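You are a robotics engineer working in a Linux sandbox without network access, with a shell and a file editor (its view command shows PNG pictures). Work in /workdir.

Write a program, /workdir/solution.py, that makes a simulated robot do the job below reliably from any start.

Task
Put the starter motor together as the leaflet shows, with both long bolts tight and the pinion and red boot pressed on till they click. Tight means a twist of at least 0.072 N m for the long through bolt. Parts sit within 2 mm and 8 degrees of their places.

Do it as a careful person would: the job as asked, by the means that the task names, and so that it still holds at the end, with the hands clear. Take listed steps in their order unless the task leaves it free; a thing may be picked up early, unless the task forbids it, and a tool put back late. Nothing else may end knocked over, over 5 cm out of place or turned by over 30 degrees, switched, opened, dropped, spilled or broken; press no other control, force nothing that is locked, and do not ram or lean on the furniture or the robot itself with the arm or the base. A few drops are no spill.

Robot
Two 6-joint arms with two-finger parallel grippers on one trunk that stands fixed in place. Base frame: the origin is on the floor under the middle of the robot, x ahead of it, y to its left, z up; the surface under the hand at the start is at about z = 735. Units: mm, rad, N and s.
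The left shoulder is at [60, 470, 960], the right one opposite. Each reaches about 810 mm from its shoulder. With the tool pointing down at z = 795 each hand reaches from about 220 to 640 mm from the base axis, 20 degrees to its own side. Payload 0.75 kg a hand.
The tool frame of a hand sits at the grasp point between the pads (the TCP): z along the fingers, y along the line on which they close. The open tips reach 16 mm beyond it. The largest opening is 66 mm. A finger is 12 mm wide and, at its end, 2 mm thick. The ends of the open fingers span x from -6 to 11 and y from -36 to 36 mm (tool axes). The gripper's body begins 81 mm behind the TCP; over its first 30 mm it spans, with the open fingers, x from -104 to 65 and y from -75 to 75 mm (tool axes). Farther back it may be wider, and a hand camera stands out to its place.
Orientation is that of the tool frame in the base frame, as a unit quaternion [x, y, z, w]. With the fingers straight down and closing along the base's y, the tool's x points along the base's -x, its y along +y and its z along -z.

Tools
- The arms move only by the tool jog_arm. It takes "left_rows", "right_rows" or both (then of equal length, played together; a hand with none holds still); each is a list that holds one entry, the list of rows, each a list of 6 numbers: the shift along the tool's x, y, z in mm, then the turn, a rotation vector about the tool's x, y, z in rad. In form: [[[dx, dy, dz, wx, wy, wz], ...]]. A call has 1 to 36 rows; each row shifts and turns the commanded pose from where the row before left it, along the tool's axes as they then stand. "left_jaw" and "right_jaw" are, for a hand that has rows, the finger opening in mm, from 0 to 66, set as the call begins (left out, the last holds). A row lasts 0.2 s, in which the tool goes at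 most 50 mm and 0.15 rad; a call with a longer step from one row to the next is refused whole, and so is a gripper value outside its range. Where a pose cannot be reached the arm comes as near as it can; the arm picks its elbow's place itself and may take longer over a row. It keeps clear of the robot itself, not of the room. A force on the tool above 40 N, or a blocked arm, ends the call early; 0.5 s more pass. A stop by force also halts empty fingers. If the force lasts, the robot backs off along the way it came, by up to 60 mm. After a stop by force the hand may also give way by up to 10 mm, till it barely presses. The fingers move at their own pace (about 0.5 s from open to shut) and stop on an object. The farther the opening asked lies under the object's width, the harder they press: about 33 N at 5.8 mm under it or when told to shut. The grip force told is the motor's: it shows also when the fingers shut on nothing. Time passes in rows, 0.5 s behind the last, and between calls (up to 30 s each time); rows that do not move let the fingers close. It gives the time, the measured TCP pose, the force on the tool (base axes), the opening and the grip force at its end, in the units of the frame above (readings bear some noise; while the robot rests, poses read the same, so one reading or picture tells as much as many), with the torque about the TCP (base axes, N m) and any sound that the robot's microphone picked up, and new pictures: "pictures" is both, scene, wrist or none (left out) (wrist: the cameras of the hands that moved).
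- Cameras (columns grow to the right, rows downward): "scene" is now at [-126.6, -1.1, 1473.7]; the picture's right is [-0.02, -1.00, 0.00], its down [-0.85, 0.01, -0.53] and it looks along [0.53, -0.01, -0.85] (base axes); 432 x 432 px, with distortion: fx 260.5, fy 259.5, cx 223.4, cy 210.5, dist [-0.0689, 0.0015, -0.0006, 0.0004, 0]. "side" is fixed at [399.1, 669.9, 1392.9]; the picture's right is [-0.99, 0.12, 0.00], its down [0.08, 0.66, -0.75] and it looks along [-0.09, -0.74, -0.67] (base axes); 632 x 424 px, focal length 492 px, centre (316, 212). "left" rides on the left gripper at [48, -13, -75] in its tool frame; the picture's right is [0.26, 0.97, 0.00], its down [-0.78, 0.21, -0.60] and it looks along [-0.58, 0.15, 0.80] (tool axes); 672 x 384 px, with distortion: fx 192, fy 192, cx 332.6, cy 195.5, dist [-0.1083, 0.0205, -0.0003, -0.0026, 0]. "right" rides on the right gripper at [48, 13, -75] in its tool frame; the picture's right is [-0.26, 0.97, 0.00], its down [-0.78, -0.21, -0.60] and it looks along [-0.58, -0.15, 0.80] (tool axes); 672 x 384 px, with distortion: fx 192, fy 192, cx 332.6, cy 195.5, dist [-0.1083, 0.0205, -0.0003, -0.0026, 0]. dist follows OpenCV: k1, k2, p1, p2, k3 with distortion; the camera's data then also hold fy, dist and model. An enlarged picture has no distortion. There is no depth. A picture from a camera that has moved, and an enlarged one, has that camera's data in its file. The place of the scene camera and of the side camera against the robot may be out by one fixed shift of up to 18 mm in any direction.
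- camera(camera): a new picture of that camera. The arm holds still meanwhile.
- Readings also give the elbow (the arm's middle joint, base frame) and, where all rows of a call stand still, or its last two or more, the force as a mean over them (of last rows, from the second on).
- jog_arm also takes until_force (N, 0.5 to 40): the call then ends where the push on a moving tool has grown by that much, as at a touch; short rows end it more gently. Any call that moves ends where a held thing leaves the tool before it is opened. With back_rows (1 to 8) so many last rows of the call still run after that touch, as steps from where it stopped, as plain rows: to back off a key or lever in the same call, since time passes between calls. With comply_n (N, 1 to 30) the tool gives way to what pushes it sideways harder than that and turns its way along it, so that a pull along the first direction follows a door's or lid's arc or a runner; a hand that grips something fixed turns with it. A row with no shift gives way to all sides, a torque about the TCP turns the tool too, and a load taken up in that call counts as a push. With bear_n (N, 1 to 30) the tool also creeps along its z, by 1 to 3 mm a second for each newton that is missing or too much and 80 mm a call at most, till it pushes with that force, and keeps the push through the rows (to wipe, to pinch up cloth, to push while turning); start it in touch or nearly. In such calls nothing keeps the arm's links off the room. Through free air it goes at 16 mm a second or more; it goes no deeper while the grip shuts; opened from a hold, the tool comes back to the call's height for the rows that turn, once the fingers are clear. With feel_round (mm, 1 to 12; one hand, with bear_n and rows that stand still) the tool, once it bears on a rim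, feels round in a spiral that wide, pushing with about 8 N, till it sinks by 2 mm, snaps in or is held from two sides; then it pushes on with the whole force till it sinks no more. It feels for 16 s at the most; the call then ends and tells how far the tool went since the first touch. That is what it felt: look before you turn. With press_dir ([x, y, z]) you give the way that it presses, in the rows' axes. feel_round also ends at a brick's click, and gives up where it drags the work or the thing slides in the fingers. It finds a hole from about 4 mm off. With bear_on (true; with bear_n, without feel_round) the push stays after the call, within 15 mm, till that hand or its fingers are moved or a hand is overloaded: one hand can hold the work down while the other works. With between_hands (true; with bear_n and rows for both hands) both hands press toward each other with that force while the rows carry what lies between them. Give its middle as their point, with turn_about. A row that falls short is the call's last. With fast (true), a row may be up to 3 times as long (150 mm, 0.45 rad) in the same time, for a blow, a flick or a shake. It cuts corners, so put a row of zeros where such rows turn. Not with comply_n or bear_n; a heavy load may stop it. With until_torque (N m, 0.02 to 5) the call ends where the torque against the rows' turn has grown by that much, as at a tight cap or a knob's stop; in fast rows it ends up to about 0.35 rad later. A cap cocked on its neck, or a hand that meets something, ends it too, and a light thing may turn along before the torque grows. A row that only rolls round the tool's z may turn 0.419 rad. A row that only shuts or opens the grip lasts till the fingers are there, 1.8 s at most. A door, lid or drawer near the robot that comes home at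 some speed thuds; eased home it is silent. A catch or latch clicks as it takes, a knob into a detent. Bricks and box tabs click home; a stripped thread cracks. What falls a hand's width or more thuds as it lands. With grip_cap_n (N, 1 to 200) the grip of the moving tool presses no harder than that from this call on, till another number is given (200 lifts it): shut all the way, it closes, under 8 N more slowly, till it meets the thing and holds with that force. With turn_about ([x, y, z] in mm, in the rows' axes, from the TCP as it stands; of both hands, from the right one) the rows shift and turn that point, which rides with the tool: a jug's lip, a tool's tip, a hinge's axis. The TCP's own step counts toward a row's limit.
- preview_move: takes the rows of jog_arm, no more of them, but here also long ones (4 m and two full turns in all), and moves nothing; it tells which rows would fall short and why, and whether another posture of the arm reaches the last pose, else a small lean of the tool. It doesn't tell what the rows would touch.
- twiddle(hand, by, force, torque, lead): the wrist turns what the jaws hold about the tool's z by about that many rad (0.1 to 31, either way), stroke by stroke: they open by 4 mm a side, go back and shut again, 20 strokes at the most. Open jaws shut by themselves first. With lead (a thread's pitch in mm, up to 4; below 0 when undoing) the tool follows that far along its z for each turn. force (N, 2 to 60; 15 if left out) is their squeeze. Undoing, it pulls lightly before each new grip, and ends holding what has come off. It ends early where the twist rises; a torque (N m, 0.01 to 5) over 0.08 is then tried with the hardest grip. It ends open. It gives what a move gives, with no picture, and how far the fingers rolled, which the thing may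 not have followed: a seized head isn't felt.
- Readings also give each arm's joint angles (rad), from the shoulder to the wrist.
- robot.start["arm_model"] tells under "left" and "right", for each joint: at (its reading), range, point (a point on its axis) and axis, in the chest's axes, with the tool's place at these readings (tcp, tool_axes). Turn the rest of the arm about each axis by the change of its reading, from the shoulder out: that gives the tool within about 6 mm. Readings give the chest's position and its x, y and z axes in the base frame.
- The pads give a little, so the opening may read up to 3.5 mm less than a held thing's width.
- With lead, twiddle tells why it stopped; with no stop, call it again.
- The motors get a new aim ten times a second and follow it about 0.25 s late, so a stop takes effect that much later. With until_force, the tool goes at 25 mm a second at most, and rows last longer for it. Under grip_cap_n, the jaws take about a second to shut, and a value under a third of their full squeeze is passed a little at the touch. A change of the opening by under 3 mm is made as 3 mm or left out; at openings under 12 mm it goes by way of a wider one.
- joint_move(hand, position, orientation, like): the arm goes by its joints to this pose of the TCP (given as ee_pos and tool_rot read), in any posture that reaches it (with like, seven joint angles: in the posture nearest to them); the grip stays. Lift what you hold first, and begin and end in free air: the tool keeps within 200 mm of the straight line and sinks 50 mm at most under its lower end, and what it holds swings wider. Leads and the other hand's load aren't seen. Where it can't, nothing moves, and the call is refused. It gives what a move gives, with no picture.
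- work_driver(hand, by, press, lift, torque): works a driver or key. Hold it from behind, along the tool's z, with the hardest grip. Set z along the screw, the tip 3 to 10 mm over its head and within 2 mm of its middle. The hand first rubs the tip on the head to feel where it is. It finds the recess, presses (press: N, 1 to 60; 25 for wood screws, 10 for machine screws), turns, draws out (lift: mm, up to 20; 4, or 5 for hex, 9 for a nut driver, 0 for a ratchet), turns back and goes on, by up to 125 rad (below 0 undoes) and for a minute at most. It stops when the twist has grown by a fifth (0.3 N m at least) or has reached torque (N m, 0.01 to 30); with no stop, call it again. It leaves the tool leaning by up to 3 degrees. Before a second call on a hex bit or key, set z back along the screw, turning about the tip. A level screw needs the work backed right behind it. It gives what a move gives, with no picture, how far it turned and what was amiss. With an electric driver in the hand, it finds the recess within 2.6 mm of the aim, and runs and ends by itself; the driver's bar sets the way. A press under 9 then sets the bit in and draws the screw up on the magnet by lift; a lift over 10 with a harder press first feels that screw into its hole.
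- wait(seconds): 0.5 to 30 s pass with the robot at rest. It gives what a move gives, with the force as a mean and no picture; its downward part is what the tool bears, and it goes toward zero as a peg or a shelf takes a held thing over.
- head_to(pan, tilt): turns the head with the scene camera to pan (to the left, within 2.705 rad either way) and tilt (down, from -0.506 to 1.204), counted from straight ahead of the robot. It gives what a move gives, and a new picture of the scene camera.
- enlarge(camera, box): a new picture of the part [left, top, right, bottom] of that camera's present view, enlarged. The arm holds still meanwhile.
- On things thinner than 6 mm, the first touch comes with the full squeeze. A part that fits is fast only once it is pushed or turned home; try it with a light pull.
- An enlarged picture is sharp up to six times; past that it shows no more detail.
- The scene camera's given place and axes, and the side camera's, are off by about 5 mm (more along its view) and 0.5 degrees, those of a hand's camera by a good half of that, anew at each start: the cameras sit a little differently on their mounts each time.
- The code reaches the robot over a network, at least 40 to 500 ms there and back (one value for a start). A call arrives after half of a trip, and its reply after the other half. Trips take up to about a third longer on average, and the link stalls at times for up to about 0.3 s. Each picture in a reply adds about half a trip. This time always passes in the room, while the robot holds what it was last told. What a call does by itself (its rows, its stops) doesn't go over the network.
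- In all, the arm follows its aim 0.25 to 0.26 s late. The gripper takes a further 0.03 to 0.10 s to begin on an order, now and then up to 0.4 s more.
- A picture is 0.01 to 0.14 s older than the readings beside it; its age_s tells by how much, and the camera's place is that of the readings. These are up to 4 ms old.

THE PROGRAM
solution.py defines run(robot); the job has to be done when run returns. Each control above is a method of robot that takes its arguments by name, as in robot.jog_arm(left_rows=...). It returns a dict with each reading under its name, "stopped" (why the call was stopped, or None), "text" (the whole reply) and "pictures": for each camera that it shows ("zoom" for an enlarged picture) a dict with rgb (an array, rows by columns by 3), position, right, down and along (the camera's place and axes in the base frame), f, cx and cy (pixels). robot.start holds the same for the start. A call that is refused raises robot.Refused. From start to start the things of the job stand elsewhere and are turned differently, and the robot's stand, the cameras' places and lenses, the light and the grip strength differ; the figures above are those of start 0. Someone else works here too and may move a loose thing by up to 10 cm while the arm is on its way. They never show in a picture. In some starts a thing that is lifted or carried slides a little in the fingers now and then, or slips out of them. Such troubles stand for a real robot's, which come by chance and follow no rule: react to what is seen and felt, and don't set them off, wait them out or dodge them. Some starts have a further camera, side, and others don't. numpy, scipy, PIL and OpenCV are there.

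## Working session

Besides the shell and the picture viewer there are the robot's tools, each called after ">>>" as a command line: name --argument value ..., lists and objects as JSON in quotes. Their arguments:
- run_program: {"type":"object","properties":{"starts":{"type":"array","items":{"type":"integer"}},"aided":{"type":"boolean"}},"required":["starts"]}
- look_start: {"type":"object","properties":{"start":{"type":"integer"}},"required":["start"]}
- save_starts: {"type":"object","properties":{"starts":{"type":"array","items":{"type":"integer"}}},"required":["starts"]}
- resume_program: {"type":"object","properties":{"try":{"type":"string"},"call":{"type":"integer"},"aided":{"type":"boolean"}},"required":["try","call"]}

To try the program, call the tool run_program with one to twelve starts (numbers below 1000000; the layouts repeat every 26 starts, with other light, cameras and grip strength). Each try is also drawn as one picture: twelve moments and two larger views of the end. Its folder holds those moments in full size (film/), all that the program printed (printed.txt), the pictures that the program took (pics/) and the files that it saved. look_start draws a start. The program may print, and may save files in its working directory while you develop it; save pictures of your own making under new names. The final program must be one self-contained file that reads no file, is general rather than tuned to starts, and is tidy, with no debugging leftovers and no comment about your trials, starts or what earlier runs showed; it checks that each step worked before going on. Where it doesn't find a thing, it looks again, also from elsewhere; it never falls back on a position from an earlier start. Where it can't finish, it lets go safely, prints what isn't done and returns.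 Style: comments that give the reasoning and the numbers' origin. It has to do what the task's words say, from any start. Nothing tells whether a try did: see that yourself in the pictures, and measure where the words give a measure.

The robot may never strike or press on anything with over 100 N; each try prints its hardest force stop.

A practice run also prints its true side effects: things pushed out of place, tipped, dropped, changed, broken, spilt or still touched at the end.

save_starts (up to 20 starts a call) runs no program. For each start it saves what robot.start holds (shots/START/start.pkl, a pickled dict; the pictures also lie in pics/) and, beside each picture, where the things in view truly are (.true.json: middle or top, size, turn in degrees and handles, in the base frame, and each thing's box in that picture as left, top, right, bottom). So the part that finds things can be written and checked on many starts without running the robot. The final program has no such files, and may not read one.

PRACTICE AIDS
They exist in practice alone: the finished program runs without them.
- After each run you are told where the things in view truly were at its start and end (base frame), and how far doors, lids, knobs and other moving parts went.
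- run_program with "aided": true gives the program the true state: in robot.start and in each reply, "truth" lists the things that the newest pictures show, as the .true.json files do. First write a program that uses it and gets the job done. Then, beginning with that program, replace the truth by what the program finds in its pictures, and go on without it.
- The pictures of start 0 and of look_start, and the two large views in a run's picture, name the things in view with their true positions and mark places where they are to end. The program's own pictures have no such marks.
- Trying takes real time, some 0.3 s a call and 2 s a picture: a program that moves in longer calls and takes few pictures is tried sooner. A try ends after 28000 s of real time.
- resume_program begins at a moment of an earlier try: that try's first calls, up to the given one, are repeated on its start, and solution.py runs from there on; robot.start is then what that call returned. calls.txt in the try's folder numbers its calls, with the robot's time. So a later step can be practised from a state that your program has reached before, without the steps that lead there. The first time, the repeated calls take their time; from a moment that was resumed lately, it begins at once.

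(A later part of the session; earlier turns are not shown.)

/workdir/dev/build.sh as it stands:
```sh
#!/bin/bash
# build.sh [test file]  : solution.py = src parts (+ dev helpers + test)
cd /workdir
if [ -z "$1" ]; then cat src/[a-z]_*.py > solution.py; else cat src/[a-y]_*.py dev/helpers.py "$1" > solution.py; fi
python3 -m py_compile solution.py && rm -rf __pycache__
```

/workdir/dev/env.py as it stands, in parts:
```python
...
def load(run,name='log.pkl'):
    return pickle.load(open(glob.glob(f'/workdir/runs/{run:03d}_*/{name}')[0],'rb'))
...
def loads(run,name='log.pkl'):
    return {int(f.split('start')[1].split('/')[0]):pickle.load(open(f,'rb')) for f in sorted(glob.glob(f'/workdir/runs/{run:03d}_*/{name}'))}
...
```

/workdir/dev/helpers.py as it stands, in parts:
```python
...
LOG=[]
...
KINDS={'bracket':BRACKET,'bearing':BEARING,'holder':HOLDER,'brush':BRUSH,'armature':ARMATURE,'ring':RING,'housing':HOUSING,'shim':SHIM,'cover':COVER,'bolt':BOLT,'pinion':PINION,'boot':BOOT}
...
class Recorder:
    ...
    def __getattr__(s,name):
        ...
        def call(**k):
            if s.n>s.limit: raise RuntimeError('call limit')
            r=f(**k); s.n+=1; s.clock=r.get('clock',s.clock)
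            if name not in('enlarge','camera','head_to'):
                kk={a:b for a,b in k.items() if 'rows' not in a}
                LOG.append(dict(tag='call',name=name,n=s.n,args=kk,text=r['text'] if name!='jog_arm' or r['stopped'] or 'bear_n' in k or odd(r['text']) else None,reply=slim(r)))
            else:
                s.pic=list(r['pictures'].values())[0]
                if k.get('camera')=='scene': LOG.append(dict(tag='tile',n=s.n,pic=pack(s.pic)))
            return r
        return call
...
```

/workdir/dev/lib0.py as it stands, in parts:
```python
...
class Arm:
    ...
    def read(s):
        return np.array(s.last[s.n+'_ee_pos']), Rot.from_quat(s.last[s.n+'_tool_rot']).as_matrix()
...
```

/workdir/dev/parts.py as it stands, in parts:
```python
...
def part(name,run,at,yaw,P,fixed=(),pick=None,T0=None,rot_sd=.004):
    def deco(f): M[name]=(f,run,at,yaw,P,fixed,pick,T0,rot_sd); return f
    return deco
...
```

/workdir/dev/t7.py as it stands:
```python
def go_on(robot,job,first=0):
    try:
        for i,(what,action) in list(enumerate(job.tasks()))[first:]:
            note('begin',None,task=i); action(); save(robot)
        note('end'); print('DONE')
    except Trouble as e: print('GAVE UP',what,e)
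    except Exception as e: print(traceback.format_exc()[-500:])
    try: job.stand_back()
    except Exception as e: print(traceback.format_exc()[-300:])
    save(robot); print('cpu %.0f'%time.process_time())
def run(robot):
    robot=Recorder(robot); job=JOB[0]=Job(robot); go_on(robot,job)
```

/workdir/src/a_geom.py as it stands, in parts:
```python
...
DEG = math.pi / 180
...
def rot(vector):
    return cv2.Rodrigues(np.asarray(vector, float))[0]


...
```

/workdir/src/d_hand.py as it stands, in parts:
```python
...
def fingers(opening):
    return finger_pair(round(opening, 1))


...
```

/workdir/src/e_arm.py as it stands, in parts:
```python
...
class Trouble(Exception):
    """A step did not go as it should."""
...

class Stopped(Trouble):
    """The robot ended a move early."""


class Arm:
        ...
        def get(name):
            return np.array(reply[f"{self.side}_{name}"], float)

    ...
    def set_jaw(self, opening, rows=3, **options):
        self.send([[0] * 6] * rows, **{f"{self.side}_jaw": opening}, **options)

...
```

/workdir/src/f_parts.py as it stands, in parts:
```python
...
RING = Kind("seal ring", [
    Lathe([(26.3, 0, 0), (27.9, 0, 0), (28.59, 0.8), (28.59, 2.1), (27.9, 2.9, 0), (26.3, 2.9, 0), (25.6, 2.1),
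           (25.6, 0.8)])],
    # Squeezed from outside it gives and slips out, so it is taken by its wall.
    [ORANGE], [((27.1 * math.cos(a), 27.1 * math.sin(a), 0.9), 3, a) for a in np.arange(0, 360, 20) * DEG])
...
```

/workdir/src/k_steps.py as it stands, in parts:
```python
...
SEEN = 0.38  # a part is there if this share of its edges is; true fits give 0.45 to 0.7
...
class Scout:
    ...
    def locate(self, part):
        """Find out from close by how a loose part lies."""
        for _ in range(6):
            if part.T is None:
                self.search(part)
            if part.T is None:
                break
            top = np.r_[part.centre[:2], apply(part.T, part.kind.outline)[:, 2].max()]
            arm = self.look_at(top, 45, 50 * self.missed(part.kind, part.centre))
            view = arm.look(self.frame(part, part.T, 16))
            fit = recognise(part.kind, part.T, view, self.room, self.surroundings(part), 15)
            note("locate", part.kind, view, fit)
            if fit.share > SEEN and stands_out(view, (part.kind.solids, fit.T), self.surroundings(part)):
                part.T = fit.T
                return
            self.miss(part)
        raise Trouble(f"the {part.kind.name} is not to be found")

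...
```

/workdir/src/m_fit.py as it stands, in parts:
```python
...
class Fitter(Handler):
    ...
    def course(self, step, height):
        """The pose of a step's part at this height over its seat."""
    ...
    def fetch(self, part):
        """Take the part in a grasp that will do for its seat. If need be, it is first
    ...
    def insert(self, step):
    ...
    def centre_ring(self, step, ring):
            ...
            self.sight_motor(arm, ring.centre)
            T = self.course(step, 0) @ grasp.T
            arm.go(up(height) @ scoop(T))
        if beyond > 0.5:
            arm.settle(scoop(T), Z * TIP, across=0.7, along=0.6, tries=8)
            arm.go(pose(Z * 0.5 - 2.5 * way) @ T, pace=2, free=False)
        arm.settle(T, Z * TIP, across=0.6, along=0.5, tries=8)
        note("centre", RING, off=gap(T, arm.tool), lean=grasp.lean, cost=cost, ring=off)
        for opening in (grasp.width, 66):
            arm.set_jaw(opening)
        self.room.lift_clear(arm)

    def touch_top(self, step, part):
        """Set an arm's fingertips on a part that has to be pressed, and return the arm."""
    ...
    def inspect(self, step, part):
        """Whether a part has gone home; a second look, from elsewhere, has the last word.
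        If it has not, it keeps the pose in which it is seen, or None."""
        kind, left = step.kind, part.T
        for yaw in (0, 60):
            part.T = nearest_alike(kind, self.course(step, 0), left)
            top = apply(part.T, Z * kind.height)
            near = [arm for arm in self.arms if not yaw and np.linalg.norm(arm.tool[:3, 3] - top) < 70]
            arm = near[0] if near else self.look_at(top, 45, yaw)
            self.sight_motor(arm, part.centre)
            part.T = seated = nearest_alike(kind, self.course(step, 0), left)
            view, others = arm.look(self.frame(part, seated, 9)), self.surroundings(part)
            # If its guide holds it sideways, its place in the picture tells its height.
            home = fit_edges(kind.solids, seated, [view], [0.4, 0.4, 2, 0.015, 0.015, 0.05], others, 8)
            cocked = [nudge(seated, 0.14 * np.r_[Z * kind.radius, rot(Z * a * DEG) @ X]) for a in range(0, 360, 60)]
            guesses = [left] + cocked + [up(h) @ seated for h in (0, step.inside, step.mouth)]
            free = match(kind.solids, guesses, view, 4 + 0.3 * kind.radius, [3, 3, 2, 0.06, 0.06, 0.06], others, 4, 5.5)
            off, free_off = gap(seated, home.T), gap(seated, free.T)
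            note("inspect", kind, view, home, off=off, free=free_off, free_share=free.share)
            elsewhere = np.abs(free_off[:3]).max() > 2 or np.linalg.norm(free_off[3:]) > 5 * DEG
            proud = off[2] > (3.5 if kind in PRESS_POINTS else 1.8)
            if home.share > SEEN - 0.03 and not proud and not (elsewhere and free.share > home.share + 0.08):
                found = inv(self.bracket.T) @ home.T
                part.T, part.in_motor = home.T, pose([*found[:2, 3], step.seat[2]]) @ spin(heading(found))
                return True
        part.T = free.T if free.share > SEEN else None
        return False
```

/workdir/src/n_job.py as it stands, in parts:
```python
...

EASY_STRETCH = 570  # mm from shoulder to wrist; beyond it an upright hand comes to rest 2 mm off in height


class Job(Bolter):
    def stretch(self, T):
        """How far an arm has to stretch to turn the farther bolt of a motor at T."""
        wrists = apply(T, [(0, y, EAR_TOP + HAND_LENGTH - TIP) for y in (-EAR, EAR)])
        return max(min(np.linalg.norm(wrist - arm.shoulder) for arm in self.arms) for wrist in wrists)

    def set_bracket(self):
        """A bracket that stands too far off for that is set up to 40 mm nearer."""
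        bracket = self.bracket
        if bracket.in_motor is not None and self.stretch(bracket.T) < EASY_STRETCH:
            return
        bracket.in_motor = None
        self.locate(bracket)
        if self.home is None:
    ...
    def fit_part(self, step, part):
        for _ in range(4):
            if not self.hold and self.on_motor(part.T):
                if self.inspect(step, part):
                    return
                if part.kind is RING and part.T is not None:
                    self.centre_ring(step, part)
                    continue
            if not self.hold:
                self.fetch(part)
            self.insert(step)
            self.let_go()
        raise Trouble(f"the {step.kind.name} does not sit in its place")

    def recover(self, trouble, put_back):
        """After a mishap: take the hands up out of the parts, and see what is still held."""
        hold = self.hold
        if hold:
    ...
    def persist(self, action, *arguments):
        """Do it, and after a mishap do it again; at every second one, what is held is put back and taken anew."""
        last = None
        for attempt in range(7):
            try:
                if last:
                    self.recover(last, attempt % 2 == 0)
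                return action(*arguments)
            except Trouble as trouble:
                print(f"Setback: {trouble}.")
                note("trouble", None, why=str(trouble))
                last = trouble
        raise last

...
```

View /tmp/a.png

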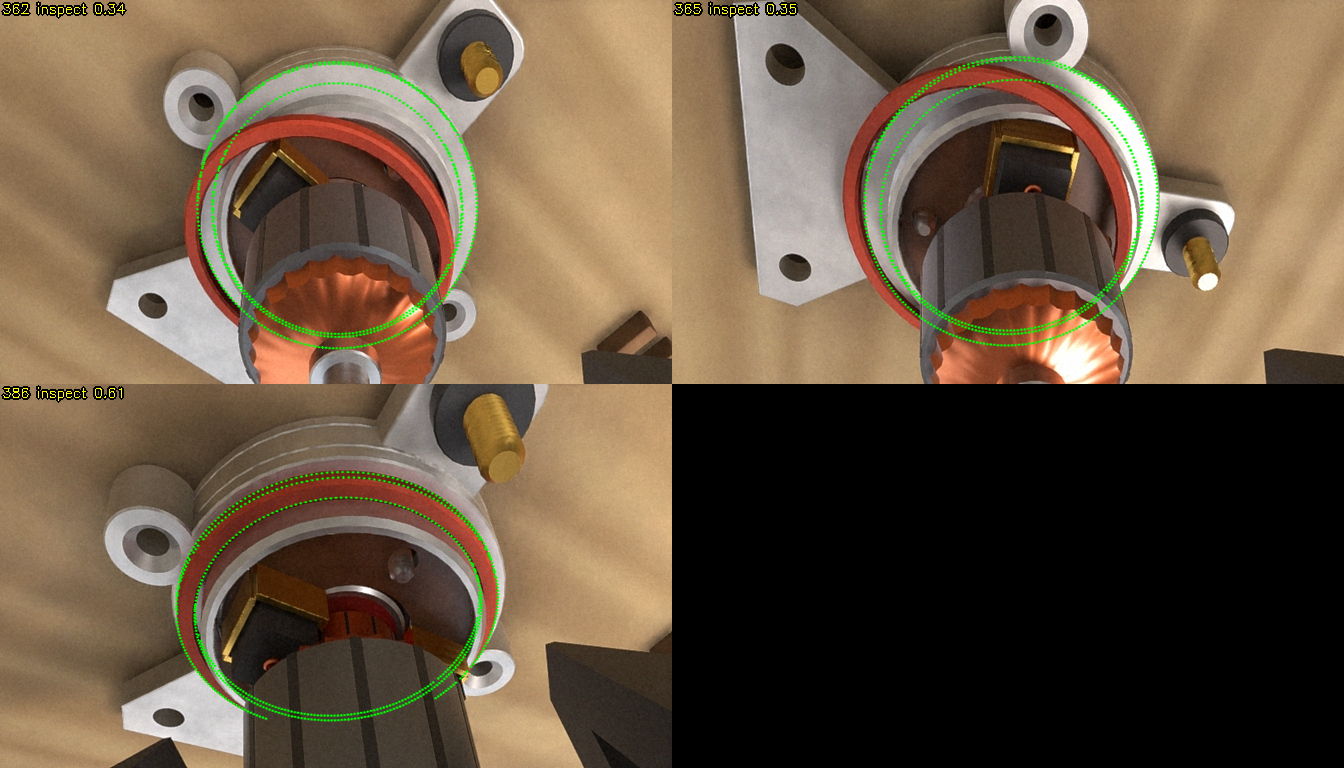

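```bash
cd /workdir; python3 - <<'E'
def sub(p,a,b):
    s=open(p).read(); assert s.count(a)==1,(p,a,s.count(a)); open(p,'w').write(s.replace(a,b))
sub('src/m_fit.py','''        for opening in (grasp.width, 66):
            arm.set_jaw(opening)
''','''        for opening in (grasp.width, 66):
            # The robot ends the call when the ring drops away from the fingers.
            with contextlib.suppress(Stopped):
                arm.set_jaw(opening)
''')
sub('src/e_arm.py','''class Stopped(Trouble):''','''class Missing(Trouble):
    """A part is nowhere on the bench."""


class Stopped(Trouble):''')
sub('src/k_steps.py','''        raise Trouble(f"the {part.kind.name} is not to be found")''','''        raise Missing(f"the {part.kind.name} is not to be found")''')
sub('src/n_job.py','''            if not self.hold:
                self.fetch(part)
            self.insert(step)
''','''            try:
                if not self.hold:
                    self.fetch(part)
            except Missing:
                # It may be in the motor after all: the next attempt looks there first.
                part.T = self.course(step, 0) if part.T is None else part.T
                raise
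            self.insert(step)
''')
sub('src/m_fit.py','''        part.T = free.T if free.share > SEEN else None
''','''        # Once round the armature, the ring can be nowhere else.
        part.T = free.T if free.share > SEEN - 0.08 * (kind is RING) else None
''')
sub('src/n_job.py','''        last = None
        for attempt in range(7):
            try:
''','''        last, began = None, self.clock
        for attempt in range(7):
            if self.clock > began + PATIENCE:
                break
            try:
''')
sub('src/n_job.py','''EASY_STRETCH = 570''','''PATIENCE = 900  # s after which no further attempt at one step is begun
EASY_STRETCH = 570''')
sub('src/n_job.py','''class Job(Bolter):
''','''class Job(Bolter):
    @property
    def clock(self):
        return max(arm.reply["clock"] for arm in self.arms)

''')
sub('dev/helpers.py','''                s.pic=list(r['pictures'].values())[0]
''','''                s.pic=list(r['pictures'].values())[0]
                if r.get('truth'): LOG.append(dict(tag='truth',n=s.n,things=[(t['name'].split()[-1],t.get('centre'),t.get('yaw'),t.get('tilt')) for t in r['truth'] if t['name'].split()[-1] in KINDS]))
''')
E
cat dev/br.py; cat dev/x1.py | head -30; dev/build.sh dev/t7.py; python3 -c "
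import pickle; s=pickle.load(open('/workdir/shots/0/start.pkl','rb')); print(s['clock'], list(s))"
```

```text
"""br.py RUN [starts]: one line per part (bolt turning left out)"""
exec(open('/workdir/dev/rd.py').read().split("if __name__")[0])
D=loads(int(sys.argv[1])); want=[int(a) for a in sys.argv[2:]]
for s,d in D.items():
    if want and s not in want: continue
    print('== start',s); out=''; seen=set()
    for e in d['log']:
        if e['tag']=='call' and 'heard' in e['reply']: out+=' <%s>'%e['reply']['heard']
        if e['tag']!='note': continue
        w=e['what']
        if w in('plan','detour'): print(out[:420]); out='%d %s%s %s%d/%.0f'%(e['n'],'*' if w=='detour' else '',e['kind'].split()[-1][:4],e['arm'][0],e['lean'],e['cost'])
        elif w in('locate','pregrasp') and e['share']<.45: out+=' %s%.2f'%(w[:3],e['share'])
        elif w=='hold' and (e['share']<.40 or np.abs(e['change'][:3]).max()>3 or np.abs(e['change'][3:]).max()>6*DEG): out+=' H%d%s%.2f'%(e['n'],fmt(e['change']),e['share'])
        elif w=='motor' and e['share']<.38: out+=' M%d:%.2f'%(e['n'],e['share'])
        elif w=='settled': out+=' |'; k=len(out)
        elif w=='lower': out=out[:k]+'%.0f'%e['h']
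        elif w=='inspect' and (e['share']<.42 or abs(e['off'][2])>1): out+=' =>%.1f %.2f'%(e['off'][2],e['share'])
        elif w=='trouble': out+=' {%d %s}'%(e['n'],e['why'].replace('the ','').replace('stopped in row','')[:62])
        elif w=='press': out+=' p%.0f'%e['F'][2]
        elif w=='centre': out+=' centre'
        elif w=='snug': out+=' snug%d/%d'%(len(e['twists'].split()),e['push'])
    print(out[:420])
def run(robot):
    robot,job=resume_job(robot,'047_start27',665)
    try:
        arm=job.arms[1]; bolts=[p for p in job.fitted if p.kind is BOLT]
        arm.bear(0); arm.set_jaw(16,rows=1); job.room.lift_clear(arm)
        def theta(arm,bolt):
            r=robot._r.camera(camera=arm.side); tr=r['truth']; tr=tr['things'] if isinstance(tr,dict) else tr
            b=min((t for t in tr if 'bolt' in t['name']),key=lambda t:np.linalg.norm(np.array(t['centre'])-bolt.centre)); m=[t for t in tr if 'cover' in t['name']][0]
            return 'th%.0f m%.0f'%((m['yaw']-b['yaw'])%360,m['yaw'])
        old=job.turn; cap=[22]; sj=Arm.set_jaw
        def set_jaw(self,o,rows=3,**k):
            if 'grip_cap_n' in k: k['grip_cap_n']=cap[0]
            return sj(self,o,rows,**k)
        Arm.set_jaw=set_jaw; last=[None]
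        def turn(arm,bolt,axes,level,stroke):
            k=len(LOG); h=old(arm,bolt,axes,level,stroke); N=[e for e in LOG[k:] if e['tag']=='note']; last[0]=(arm,bolt,axes,level)
            print(cap[0],stroke.push,stroke.twist,h,' '.join('w%.1f'%e['width'] if e['what']=='nip' else 'd%.2f F%.0f z%.1f'%(e['turned'],e['F'][2],e['z']) if e['what']=='stroke' else '' for e in N).replace('  ',' '),theta(arm,bolt),[e['reply']['heard'] for e in LOG[k:] if e['tag']=='call' and 'heard' in e['reply']] or '')
            return h
        job.turn=turn; lift=job.room.lift_clear
        for b in bolts[::-1]:
            cap[0]=22; job.room.lift_clear=lambda *a: None; job.turn_bolt(b,True); job.room.lift_clear=lift
            cap[0]=200
            for s in [TEST._replace(push=10,twist=0,pace=.08)]*2+[TEST._replace(push=10,twist=.07)]+[WRING]*(2 if b is bolts[1] else 0): turn(*last[0],s)
            lift(last[0][0])
    except Exception as e: print(traceback.format_exc()[-700:])
    save(robot)
0.0 ['stopped', 'text', 'clock', 'left_ee_pos', 'left_tool_rot', 'left_contact_force', 'left_wrist_torque', 'left_grip_width', 'left_grip_force', 'left_joint angles', 'left_elbow', 'right_ee_pos', 'right_tool_rot', 'right_contact_force', 'right_wrist_torque', 'right_grip_width', 'right_grip_force', 'right_joint angles', 'right_elbow', 'chest position', 'chest axes', 'head pan, tilt', 'pictures', 'arm_model']
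```

```bash
cd /workdir; python3 - <<'E'
p='dev/helpers.py'; s=open(p).read()
old=s[s.index("                if r.get('truth'): LOG"):s.index("                if k.get('camera')=='scene'")]
new='''                try:
                    tr=r.get('truth') or []; tr=tr['things'] if isinstance(tr,dict) else tr
                    if tr: LOG.append(dict(tag='truth',n=s.n,things=[(t['name'].split()[-1],t.get('centre'),t.get('yaw'),t.get('tilt')) for t in tr if t['name'].split()[-1] in KINDS]))
                except Exception: pass
'''
open(p,'w').write(s.replace(old,new))
p='dev/br.py'; s=open(p).read()
s=s.replace("""        elif w=='snug': out+=' snug%d/%d'%(len(e['twists'].split()),e['push'])""","""        elif w=='stroke': out+=('w' if not e['twist'] else {None:'.','held':'H','slipped':'S'}[e['ended']])""")
open(p,'w').write(s)
E
dev/build.sh dev/t7.py
```

```text
(no output)
```

>>> run_program --starts '[29,8,9,10,20,24]' --aided true

```text
start 29: the program ran to its end; ended at 2346 s after 1267 calls; force stops 0; side effects: none; picture: runs/059_start29/film.png
truly, at the start (base frame, mm): starter end bracket middle [363.0, -87.0, 756.0], turned -87.0 degrees; ball bearing middle [300.0, 10.0, 756.0], turned -87.0 degrees; brown brush holder middle [297.0, 84.0, 758.0], turned -87.0 degrees; carbon brush middle [423.0, -254.0, 751.0], turned -121.0 degrees; carbon brush middle [477.0, 228.0, 741.0], turned -155.0 degrees; starter armature middle [298.0, 248.0, 785.0], turned -62.0 degrees; red seal ring middle [292.0, 164.0, 754.0], turned -87.0 degrees; black magnet housing middle [367.0, 166.0, 773.0], turned -179.0 degrees; brass shim middle [310.0, -185.0, 754.0], turned -87.0 degrees; starter nose cover middle [324.0, -260.0, 756.0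], turned -87.0 degrees; long through bolt middle [446.0, -288.0, 782.0], turned -87.0 degrees; long through bolt middle [449.0, -338.0, 782.0], turned -87.0 degrees; steel pinion middle [454.0, -147.0, 751.0], turned -36.0 degrees; red terminal boot middle [287.0, -121.0, 752.0], turned 0.0 degrees; starter parts board middle [336.0, -89.0, 765.0], turned -87.0 degrees; green cross screwdriver middle [238.0, -244.0, 760.0], turned -87.0 degrees
truly, at the end (base frame, mm): starter end bracket middle [335.0, -12.0, 756.0], turned -56.0 degrees; ball bearing middle [334.0, -13.0, 756.0], turned -86.0 degrees; brown brush holder middle [334.0, -13.0, 763.0], turned -56.0 degrees; carbon brush middle [325.0, 0.0, 766.0], turned -56.0 degrees; carbon brush middle [342.0, -24.0, 766.0], turned 124.0 degrees; starter armature middle [333.0, -13.0, 798.0], turned 142.0 degrees; red seal ring middle [334.0, -14.0, 757.0], turned -96.0 degrees; black magnet housing middle [334.0, -14.0, 787.0], turned -105.0 degrees; brass shim middle [333.0, -13.0, 813.0], turned -30.0 degrees; starter nose cover middle [333.0, -12.0, 824.0], turned -56.0 degrees; long through bolt middle [353.0, -41.0, 792.0], turned 86.0 degrees; long through bolt middle [315.0, 15.0, 787.0], turned -159.0 degrees; steel pinion middle [453.0, -148.0, 751.0], turned -36.0 degrees; red terminal boot middle [287.0, -122.0, 753.0], turned 35.0 degrees; yellow patch lead middle [464.0, -565.0, 737.0]; orange work shirt middle [539.0, 445.0, 781.0], its own corners (two of the hem, then the upper outer ends) [[499.0, 485.0, 737.0], [433.0, 410.0, 737.0], [555.0, 385.0, 736.0], [463.0, 551.0, 736.0]], the middle of its top edge [540.0, 447.0, 737.0], 12% lying open
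Setback: a bolt does not get tight.
Setback: the fingers miss the bolt's head.
Setback: the fingers miss the bolt's head.
GAVE UP tightening the bolts the fingers miss the bolt's head
cpu 230

start 8: the program ran to its end; ended at 3019 s after 1682 calls; force stops 0; side effects: none; picture: runs/059_start8/film.png
truly, at the start (base frame, mm): starter end bracket middle [443.0, 16.0, 756.0], turned -89.0 degrees; ball bearing middle [385.0, 115.0, 756.0], turned -89.0 degrees; brown brush holder middle [384.0, 190.0, 758.0], turned -89.0 degrees; carbon brush middle [591.0, -50.0, 741.0], turned 66.0 degrees; carbon brush middle [572.0, 283.0, 740.0], turned -13.0 degrees; starter armature middle [510.0, 210.0, 762.0], turned 176.0 degrees; red seal ring middle [382.0, 270.0, 754.0], turned -89.0 degrees; black magnet housing middle [421.0, 366.0, 763.0], turned -45.0 degrees; brass shim middle [388.0, -80.0, 754.0], turned -89.0 degrees; starter nose cover middle [399.0, -155.0, 756.0], turned -89.0 degrees; long through bolt middle [520.0, -188.0, 782.0], turned -89.0 degrees; long through bolt middle [521.0, -238.0, 782.0], turned -89.0 degrees; steel pinion middle [498.0, -54.0, 751.0], turned 176.0 degrees; red terminal boot middle [577.0, 9.0, 742.0], turned -6.0 degrees; green cross screwdriver middle [314.0, -136.0, 760.0], turned -89.0 degrees; starter parts board middle [416.0, 16.0, 765.0], turned -89.0 degrees
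truly, at the end (base frame, mm): starter end bracket middle [395.0, -34.0, 756.0], turned -78.0 degrees; ball bearing middle [393.0, -34.0, 756.0], turned -49.0 degrees; brown brush holder middle [393.0, -35.0, 763.0], turned -78.0 degrees; carbon brush middle [396.0, -49.0, 766.0], turned 102.0 degrees; carbon brush middle [390.0, -20.0, 766.0], turned 102.0 degrees; starter armature middle [393.0, -34.0, 798.0], turned 22.0 degrees; red seal ring middle [393.0, -35.0, 757.0], turned -111.0 degrees; black magnet housing middle [393.0, -35.0, 787.0], turned -19.0 degrees; brass shim middle [394.0, -34.0, 813.0], turned -104.0 degrees; starter nose cover middle [393.0, -34.0, 822.0], turned -79.0 degrees; long through bolt middle [386.0, -1.0, 788.0], turned 122.0 degrees; long through bolt middle [400.0, -67.0, 788.0], turned -56.0 degrees; steel pinion middle [393.0, -34.0, 842.0], turned -159.0 degrees; red terminal boot middle [354.0, -43.0, 765.0], turned 120.0 degrees; yellow patch lead middle [564.0, -465.0, 737.0]; red patch lead middle [564.0, -595.0, 737.0]
Setback: a bolt does not get tight.
Setback: the fingers miss the bolt's head.
Setback: the fingers miss the bolt's head.
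Setback: a bolt does not get tight.
DONE
cpu 326

start 9: the program ran to its end; ended at 1180 s after 579 calls; force stops 0; side effects: none; picture: runs/059_start9/film.png
truly, at the start (base frame, mm): starter end bracket middle [412.0, 20.0, 756.0], turned -90.0 degrees; ball bearing middle [355.0, 120.0, 756.0], turned -90.0 degrees; brown brush holder middle [355.0, 195.0, 758.0], turned -90.0 degrees; carbon brush middle [548.0, 82.0, 741.0], turned -4.0 degrees; starter armature middle [422.0, 328.0, 785.0], turned -131.0 degrees; red seal ring middle [355.0, 275.0, 754.0], turned -90.0 degrees; black magnet housing middle [543.0, 143.0, 770.0], turned -80.0 degrees; brass shim middle [355.0, -75.0, 754.0], turned -90.0 degrees; starter nose cover middle [365.0, -150.0, 756.0], turned -90.0 degrees; long through bolt middle [485.0, -185.0, 782.0], turned -90.0 degrees; long through bolt middle [485.0, -235.0, 782.0], turned -90.0 degrees; steel pinion middle [538.0, -30.0, 747.0], turned 117.0 degrees; red terminal boot middle [336.0, -4.0, 752.0], turned 61.0 degrees; green cross screwdriver middle [280.0, -130.0, 760.0], turned -90.0 degrees; starter parts board middle [385.0, 20.0, 765.0], turned -90.0 degrees
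truly, at the end (base frame, mm): starter end bracket middle [395.0, 81.0, 756.0], turned -101.0 degrees; ball bearing middle [394.0, 82.0, 756.0], turned -89.0 degrees; brown brush holder middle [393.0, 82.0, 763.0], turned -100.0 degrees; carbon brush middle [388.0, 47.0, 761.0], turned -98.0 degrees; carbon brush middle [390.0, 69.0, 770.0], turned -94.0 degrees; starter armature middle [422.0, 328.0, 785.0], turned -131.0 degrees; red seal ring middle [355.0, 275.0, 754.0], turned -90.0 degrees; black magnet housing middle [544.0, 149.0, 770.0], turned -82.0 degrees; brass shim middle [355.0, -75.0, 754.0], turned -90.0 degrees; starter nose cover middle [365.0, -150.0, 756.0], turned -90.0 degrees; long through bolt middle [485.0, -185.0, 782.0], turned -90.0 degrees; long through bolt middle [485.0, -235.0, 782.0], turned -90.0 degrees; steel pinion middle [538.0, -30.0, 747.0], turned 117.0 degrees; red terminal boot middle [336.0, -3.0, 753.0], turned 58.0 degrees; yellow patch lead middle [514.0, -465.0, 737.0]; red patch lead middle [514.0, -595.0, 737.0]
Setback: the brush is not where it was.
Setback: the brush is not where it was.
Setback: the brush is not to be found.
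Setback: the brush is not to be found.
Setback: the brush is not where it was.
GAVE UP fitting the brush the brush is not where it was
cpu 430

start 10: the program ran to its end; ended at 1348 s after 620 calls; force stops 0; side effects: none; picture: runs/059_start10/film.png
truly, at the start (base frame, mm): starter end bracket middle [347.0, -68.0, 756.0], turned -89.0 degrees; ball bearing middle [288.0, 31.0, 756.0], turned -89.0 degrees; brown brush holder middle [287.0, 106.0, 758.0], turned -89.0 degrees; carbon brush middle [416.0, -149.0, 751.0], turned -143.0 degrees; carbon brush middle [408.0, 201.0, 751.0], turned 95.0 degrees; starter armature middle [481.0, 150.0, 785.0], turned -89.0 degrees; red seal ring middle [285.0, 186.0, 754.0], turned -89.0 degrees; black magnet housing middle [357.0, 183.0, 773.0], turned 8.0 degrees; brass shim middle [292.0, -164.0, 754.0], turned -89.0 degrees; starter nose cover middle [367.0, -213.0, 756.0], turned 89.0 degrees; long through bolt middle [424.0, -271.0, 782.0], turned -89.0 degrees; long through bolt middle [425.0, -321.0, 782.0], turned -89.0 degrees; steel pinion middle [473.0, -45.0, 747.0], turned -71.0 degrees; red terminal boot middle [464.0, -97.0, 752.0], turned -96.0 degrees; green cross screwdriver middle [218.0, -220.0, 760.0], turned -89.0 degrees; starter parts board middle [320.0, -68.0, 765.0], turned -89.0 degrees
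truly, at the end (base frame, mm): starter end bracket middle [355.0, -62.0, 756.0], turned -90.0 degrees; ball bearing middle [353.0, -62.0, 756.0], turned -123.0 degrees; brown brush holder middle [353.0, -62.0, 763.0], turned -90.0 degrees; carbon brush middle [353.0, -47.0, 766.0], turned -90.0 degrees; carbon brush middle [353.0, -77.0, 766.0], turned 90.0 degrees; starter armature middle [354.0, -62.0, 798.0], turned -134.0 degrees; red seal ring middle [354.0, -62.0, 757.0], turned -129.0 degrees; black magnet housing middle [353.0, -61.0, 787.0], turned 34.0 degrees; brass shim middle [354.0, -62.0, 813.0], turned -56.0 degrees; starter nose cover middle [354.0, -61.0, 822.0], turned 90.0 degrees; long through bolt middle [353.0, -28.0, 792.0], turned -40.0 degrees; long through bolt middle [352.0, -97.0, 793.0], turned -50.0 degrees; steel pinion middle [474.0, -45.0, 746.0], turned -70.0 degrees; red terminal boot middle [463.0, -98.0, 752.0], turned -100.0 degrees; yellow patch lead middle [464.0, -515.0, 737.0]; orange work shirt middle [539.0, 495.0, 781.0], its own corners (two of the hem, then the upper outer ends) [[499.0, 535.0, 737.0], [433.0, 460.0, 737.0], [555.0, 435.0, 736.0], [463.0, 601.0, 736.0]], the middle of its top edge [540.0, 497.0, 737.0], 12% lying open
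Setback: the through bolt is not where it was.
Setback: the through bolt is not where it was.
Setback: there is no way to take hold of the through bolt.
Setback: there is no way to take hold of the through bolt.
Setback: there is no way to take hold of the through bolt.
Setback: there is no way to take hold of the through bolt.
Setback: there is no way to take hold of the through bolt.
GAVE UP fitting the through bolt there is no way to take hold of the through bolt
cpu 244

start 20: the program ran to its end; ended at 1648 s after 966 calls; force stops 0; side effects: none; picture: runs/059_start20/film.png
truly, at the start (base frame, mm): starter end bracket middle [362.0, -80.0, 756.0], turned -90.0 degrees; ball bearing middle [305.0, 20.0, 756.0], turned -90.0 degrees; brown brush holder middle [305.0, 95.0, 758.0], turned -90.0 degrees; carbon brush middle [534.0, -167.0, 741.0], turned -47.0 degrees; carbon brush middle [395.0, 105.0, 751.0], turned -54.0 degrees; starter armature middle [545.0, 48.0, 753.0], turned -49.0 degrees; red seal ring middle [305.0, 175.0, 754.0], turned -90.0 degrees; black magnet housing middle [476.0, 154.0, 773.0], turned 0.0 degrees; brass shim middle [305.0, -175.0, 754.0], turned -90.0 degrees; starter nose cover middle [355.0, -249.0, 756.0], turned -122.0 degrees; long through bolt middle [435.0, -285.0, 782.0], turned -90.0 degrees; long through bolt middle [435.0, -335.0, 782.0], turned -90.0 degrees; steel pinion middle [510.0, -49.0, 741.0], turned 116.0 degrees; red terminal boot middle [396.0, -142.0, 752.0], turned 172.0 degrees; starter parts board middle [335.0, -80.0, 765.0], turned -90.0 degrees; green cross screwdriver middle [230.0, -230.0, 760.0], turned -90.0 degrees
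truly, at the end (base frame, mm): starter end bracket middle [359.0, -81.0, 756.0], turned -89.0 degrees; ball bearing middle [357.0, -81.0, 756.0], turned -119.0 degrees; brown brush holder middle [357.0, -82.0, 763.0], turned -89.0 degrees; carbon brush middle [357.0, -67.0, 766.0], turned -89.0 degrees; carbon brush middle [358.0, -96.0, 766.0], turned -89.0 degrees; starter armature middle [357.0, -81.0, 798.0], turned 86.0 degrees; red seal ring middle [357.0, -81.0, 757.0], turned -132.0 degrees; black magnet housing middle [357.0, -81.0, 787.0], turned 13.0 degrees; brass shim middle [346.0, -95.0, 805.0], turned 23.0 degrees; starter nose cover middle [355.0, -249.0, 756.0], turned -122.0 degrees; long through bolt middle [435.0, -285.0, 782.0], turned -90.0 degrees; long through bolt middle [454.0, -179.0, 748.0], turned 27.0 degrees; steel pinion middle [510.0, -49.0, 741.0], turned 116.0 degrees; red terminal boot middle [396.0, -142.0, 753.0], turned 172.0 degrees; yellow patch lead middle [464.0, -565.0, 737.0]; orange work shirt middle [539.0, 445.0, 781.0], its own corners (two of the hem, then the upper outer ends) [[499.0, 485.0, 737.0], [433.0, 411.0, 737.0], [555.0, 385.0, 736.0], [463.0, 552.0, 736.0]], the middle of its top edge [540.0, 447.0, 737.0], 12% lying open
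Setback: the brush is not where it was.
Setback: the right arm stopped: stopped in row 16 (right hand): the held thing left the tool; the commanded pose is now the measured one.
Setback: the shim is not where it was.
Setback: the shim is not where it was.
Setback: the shim is not to be found.
Setback: the shim is not to be found.
GAVE UP fitting the shim the shim is not to be found
cpu 413

start 24: the program ran to its end; ended at 1895 s after 1109 calls; force stops 0; side effects: none; picture: runs/059_start24/film.png
truly, at the start (base frame, mm): starter end bracket middle [347.0, -129.0, 756.0], turned -91.0 degrees; ball bearing middle [293.0, -28.0, 756.0], turned -91.0 degrees; brown brush holder middle [295.0, 47.0, 758.0], turned -91.0 degrees; carbon brush middle [404.0, -59.0, 751.0], turned -33.0 degrees; carbon brush middle [405.0, -6.0, 751.0], turned -160.0 degrees; starter armature middle [379.0, 59.0, 795.0], turned 28.0 degrees; red seal ring middle [297.0, 127.0, 754.0], turned -91.0 degrees; black magnet housing middle [456.0, 117.0, 773.0], turned 172.0 degrees; brass shim middle [288.0, -223.0, 754.0], turned -91.0 degrees; starter nose cover middle [296.0, -298.0, 756.0], turned -91.0 degrees; long through bolt middle [415.0, -336.0, 782.0], turned -91.0 degrees; long through bolt middle [413.0, -386.0, 782.0], turned -91.0 degrees; steel pinion middle [360.0, -63.0, 751.0], turned -99.0 degrees; red terminal boot middle [515.0, -110.0, 742.0], turned 61.0 degrees; starter parts board middle [320.0, -129.0, 765.0], turned -91.0 degrees; green cross screwdriver middle [211.0, -276.0, 760.0], turned -91.0 degrees
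truly, at the end (base frame, mm): starter end bracket middle [313.0, -78.0, 756.0], turned -65.0 degrees; ball bearing middle [311.0, -78.0, 756.0], turned -73.0 degrees; brown brush holder middle [311.0, -78.0, 763.0], turned -65.0 degrees; carbon brush middle [317.0, -91.0, 766.0], turned -65.0 degrees; carbon brush middle [304.0, -65.0, 766.0], turned -65.0 degrees; starter armature middle [311.0, -78.0, 798.0], turned 11.0 degrees; red seal ring middle [311.0, -78.0, 757.0], turned -107.0 degrees; black magnet housing middle [311.0, -79.0, 787.0], turned 122.0 degrees; brass shim middle [311.0, -78.0, 813.0], turned -42.0 degrees; starter nose cover middle [311.0, -78.0, 824.0], turned -64.0 degrees; long through bolt middle [297.0, -48.0, 787.0], turned -118.0 degrees; long through bolt middle [325.0, -109.0, 792.0], turned 154.0 degrees; steel pinion middle [345.0, 34.0, 751.0], turned -94.0 degrees; red terminal boot middle [515.0, -110.0, 742.0], turned 61.0 degrees; yellow patch lead middle [464.0, -615.0, 737.0]; orange work shirt middle [539.0, 395.0, 781.0], its own corners (two of the hem, then the upper outer ends) [[499.0, 435.0, 737.0], [433.0, 361.0, 737.0], [555.0, 335.0, 736.0], [463.0, 502.0, 736.0]], the middle of its top edge [540.0, 397.0, 737.0], 12% lying open
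Setback: the shim is not seen in the fingers.
Setback: the shim is not seen in the fingers.
Setback: a bolt does not get tight.
Setback: a bolt does not get tight.
Setback: a bolt does not get tight.
Setback: the fingers miss the bolt's head.
Setback: the fingers miss the bolt's head.
GAVE UP tightening the bolts the fingers miss the bolt's head
cpu 210
```

```bash
cd /workdir; python3 dev/br.py 59 29 8 24
```

```text
== start 24

59 bear r0/1 |0
97 hold r12/1 |-0
128 brus r18/9 |-0
158 brus r6/0 |0
191 arma r24/4 |-1
231 ring l6/3 |
267 hous l36/8 |-1 =>-1.2 0.63
303 shim r0/0 |27 H331[0.7 0.7 -4.0|-1.2 1.2 0.0]0.22 {331 shim is not seen in fingers} H336[4.4 -0.3 -0.8|-0.5 7.4 0.1]0.11 {336 shim is not seen in fingers} H341[0.9 1.0 -0.4|-0.4 -2.7 0.0]0.11
351 shim r0/0 |-0 =>1.0 0.72
386 cove r6/0 |1
426 bolt r0/0 |0
465 bolt r0/0 |0H.H.H.H. {624 a bolt does not get tight}H.H.H. {698 a bolt does not get tight}H.H.H. {774 a bolt does not get tight}.HHw {999 fingers miss bolt's head}H {1104 fingers miss bolt's head}
== start 29

59 bear r6/1 |1
90 hold r18/3 |0
122 brus l18/8 |2
155 brus r6/1 |0
185 arma l36/7 |1 =>3.9 0.45
225 ring l6/2 H235[0.2 -0.9 -3.2|-1.7 -0.3 0.3]0.55 |
268 hous l30/6 |-0
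306 shim r0/0 |0 loc0.07
350 cove r0/0 |2
385 bolt r6/0 |-1
426 bolt r0/1 |-0HH.HHwwwwwwww.w.w.wH. {751 a bolt does not get tight}....HH {893 fingers miss bolt's head}HHwwwww {1262 fingers miss bolt's head}
== start 8

61 brac l18/2
87 bear l18/2 |1
118 hold l12/2 |-0
149 *brus l102/24
169 brus r42/21 |3 =>1.6 0.67
206 brus r42/15 |1
245 arma l48/12 |-0 =>-1.4 0.52
276 ring l0/1 H286[-0.3 -1.1 -3.1|-0.3 -0.6 -0.2]0.60 |
310 hous l18/3 |-2
346 shim r18/2 |0
381 cove r18/2 |0
416 bolt r24/3 |-1
460 bolt r18/1 |-0..HHHwww.w.w.w.H...H. {772 a bolt does not get tight}HHww {900 fingers miss bolt's head}HHww {1069 fingers miss bolt's head}HHwwwH.H.H..HHwww.w.w.w {1421 a bolt does not get tight}HHwwwH
1524 pini r18/4 |0
1553 pini r7/1 p16 <snap> p19 loc0.26
1581 *boot l90/69
1606 *boot l51/18
1628 boot l24/5 |3 =>2.5 0.68
1660 boot r17/5 p9 <snap> p17
```

```bash
cd /workdir; cat > dev/bt.py <<'E'
"""bt.py RUN START: bolt strokes with truth"""
exec(open('/workdir/dev/rd.py').read().split("if __name__")[0])
d=loads(int(sys.argv[1]))[int(sys.argv[2])]; a,b=(map(int,sys.argv[3].split('-')) if len(sys.argv)>3 else (0,1e9))
L=d['log']; nips=[]
def truth_after(i,y):
    for e in L[i:]:
        if e['tag']=='truth':
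            T=e['things']; c=[t for t in T if t[0]=='cover']; B=[t for t in T if t[0]=='bolt']
            if c and B:
                c=c[0]; w=rot(Z*(c[2]+90)*DEG)@Y
                br=[t for t in T if t[0]=='bracket']
                if br: w=rot(Z*(br[0][2]+90)*DEG)@Y
                B=[t for t in B if (np.array(t[1])-c[1])@w*y>0]
                if B: return 'th%3.0f z%.1f cov z%.1f m(%.0f,%.0f,%.0f)'%((c[2]-B[0][2])%360,B[0][1][2],c[1][2],c[1][0],c[1][1],c[2])
    return ''
for i,e in enumerate(L):
    if not a<=e['n']<=b or e['tag']!='note': continue
    if e['what']=='nip': nips.append('%.1f'%e['width'])
    if e['what']=='stroke':
        print(e['n'],'+-'[e['y']<0],'tw%.3f'%e['twist'],(e['ended'] or '-')[:4],'%.2f'%e['turned'],'F%.0f'%e['F'][2],'w',*nips,'>%.1f'%e['width'],truth_after(i,e['y'])); nips=[]
    if e['what']=='trouble': print(e['n'],e['why'],*nips); nips=[]
E
python3 dev/bt.py 59 24;  python3 dev/bt.py 59 29
```

```text
331 the shim is not seen in the fingers
336 the shim is not seen in the fingersTraceback (most recent call last):
  File "/workdir/dev/bt.py", line 20, in <module>
    print(e['n'],'+-'[e['y']<0],'tw%.3f'%e['twist'],(e['ended'] or '-')[:4],'%.2f'%e['turned'],'F%.0f'%e['F'][2],'w',*nips,'>%.1f'%e['width'],truth_after(i,e['y'])); nips=[]
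                 ~~~~^^^^^^^^^^
TypeError: string indices must be integers, not 'numpy.bool'
Traceback (most recent call last):
  File "/workdir/dev/bt.py", line 20, in <module>
    print(e['n'],'+-'[e['y']<0],'tw%.3f'%e['twist'],(e['ended'] or '-')[:4],'%.2f'%e['turned'],'F%.0f'%e['F'][2],'w',*nips,'>%.1f'%e['width'],truth_after(i,e['y'])); nips=[]
                 ~~~~^^^^^^^^^^
TypeError: string indices must be integers, not 'numpy.bool'
```

```bash
cd /workdir; python3 dev/bt.py 59 8
```

```text
Traceback (most recent call last):
  File "/workdir/dev/bt.py", line 20, in <module>
    print(e['n'],'+-'[e['y']<0],'tw%.3f'%e['twist'],(e['ended'] or '-')[:4],'%.2f'%e['turned'],'F%.0f'%e['F'][2],'w',*nips,'>%.1f'%e['width'],truth_after(i,e['y'])); nips=[]
                 ~~~~^^^^^^^^^^
TypeError: string indices must be integers, not 'numpy.bool'
```

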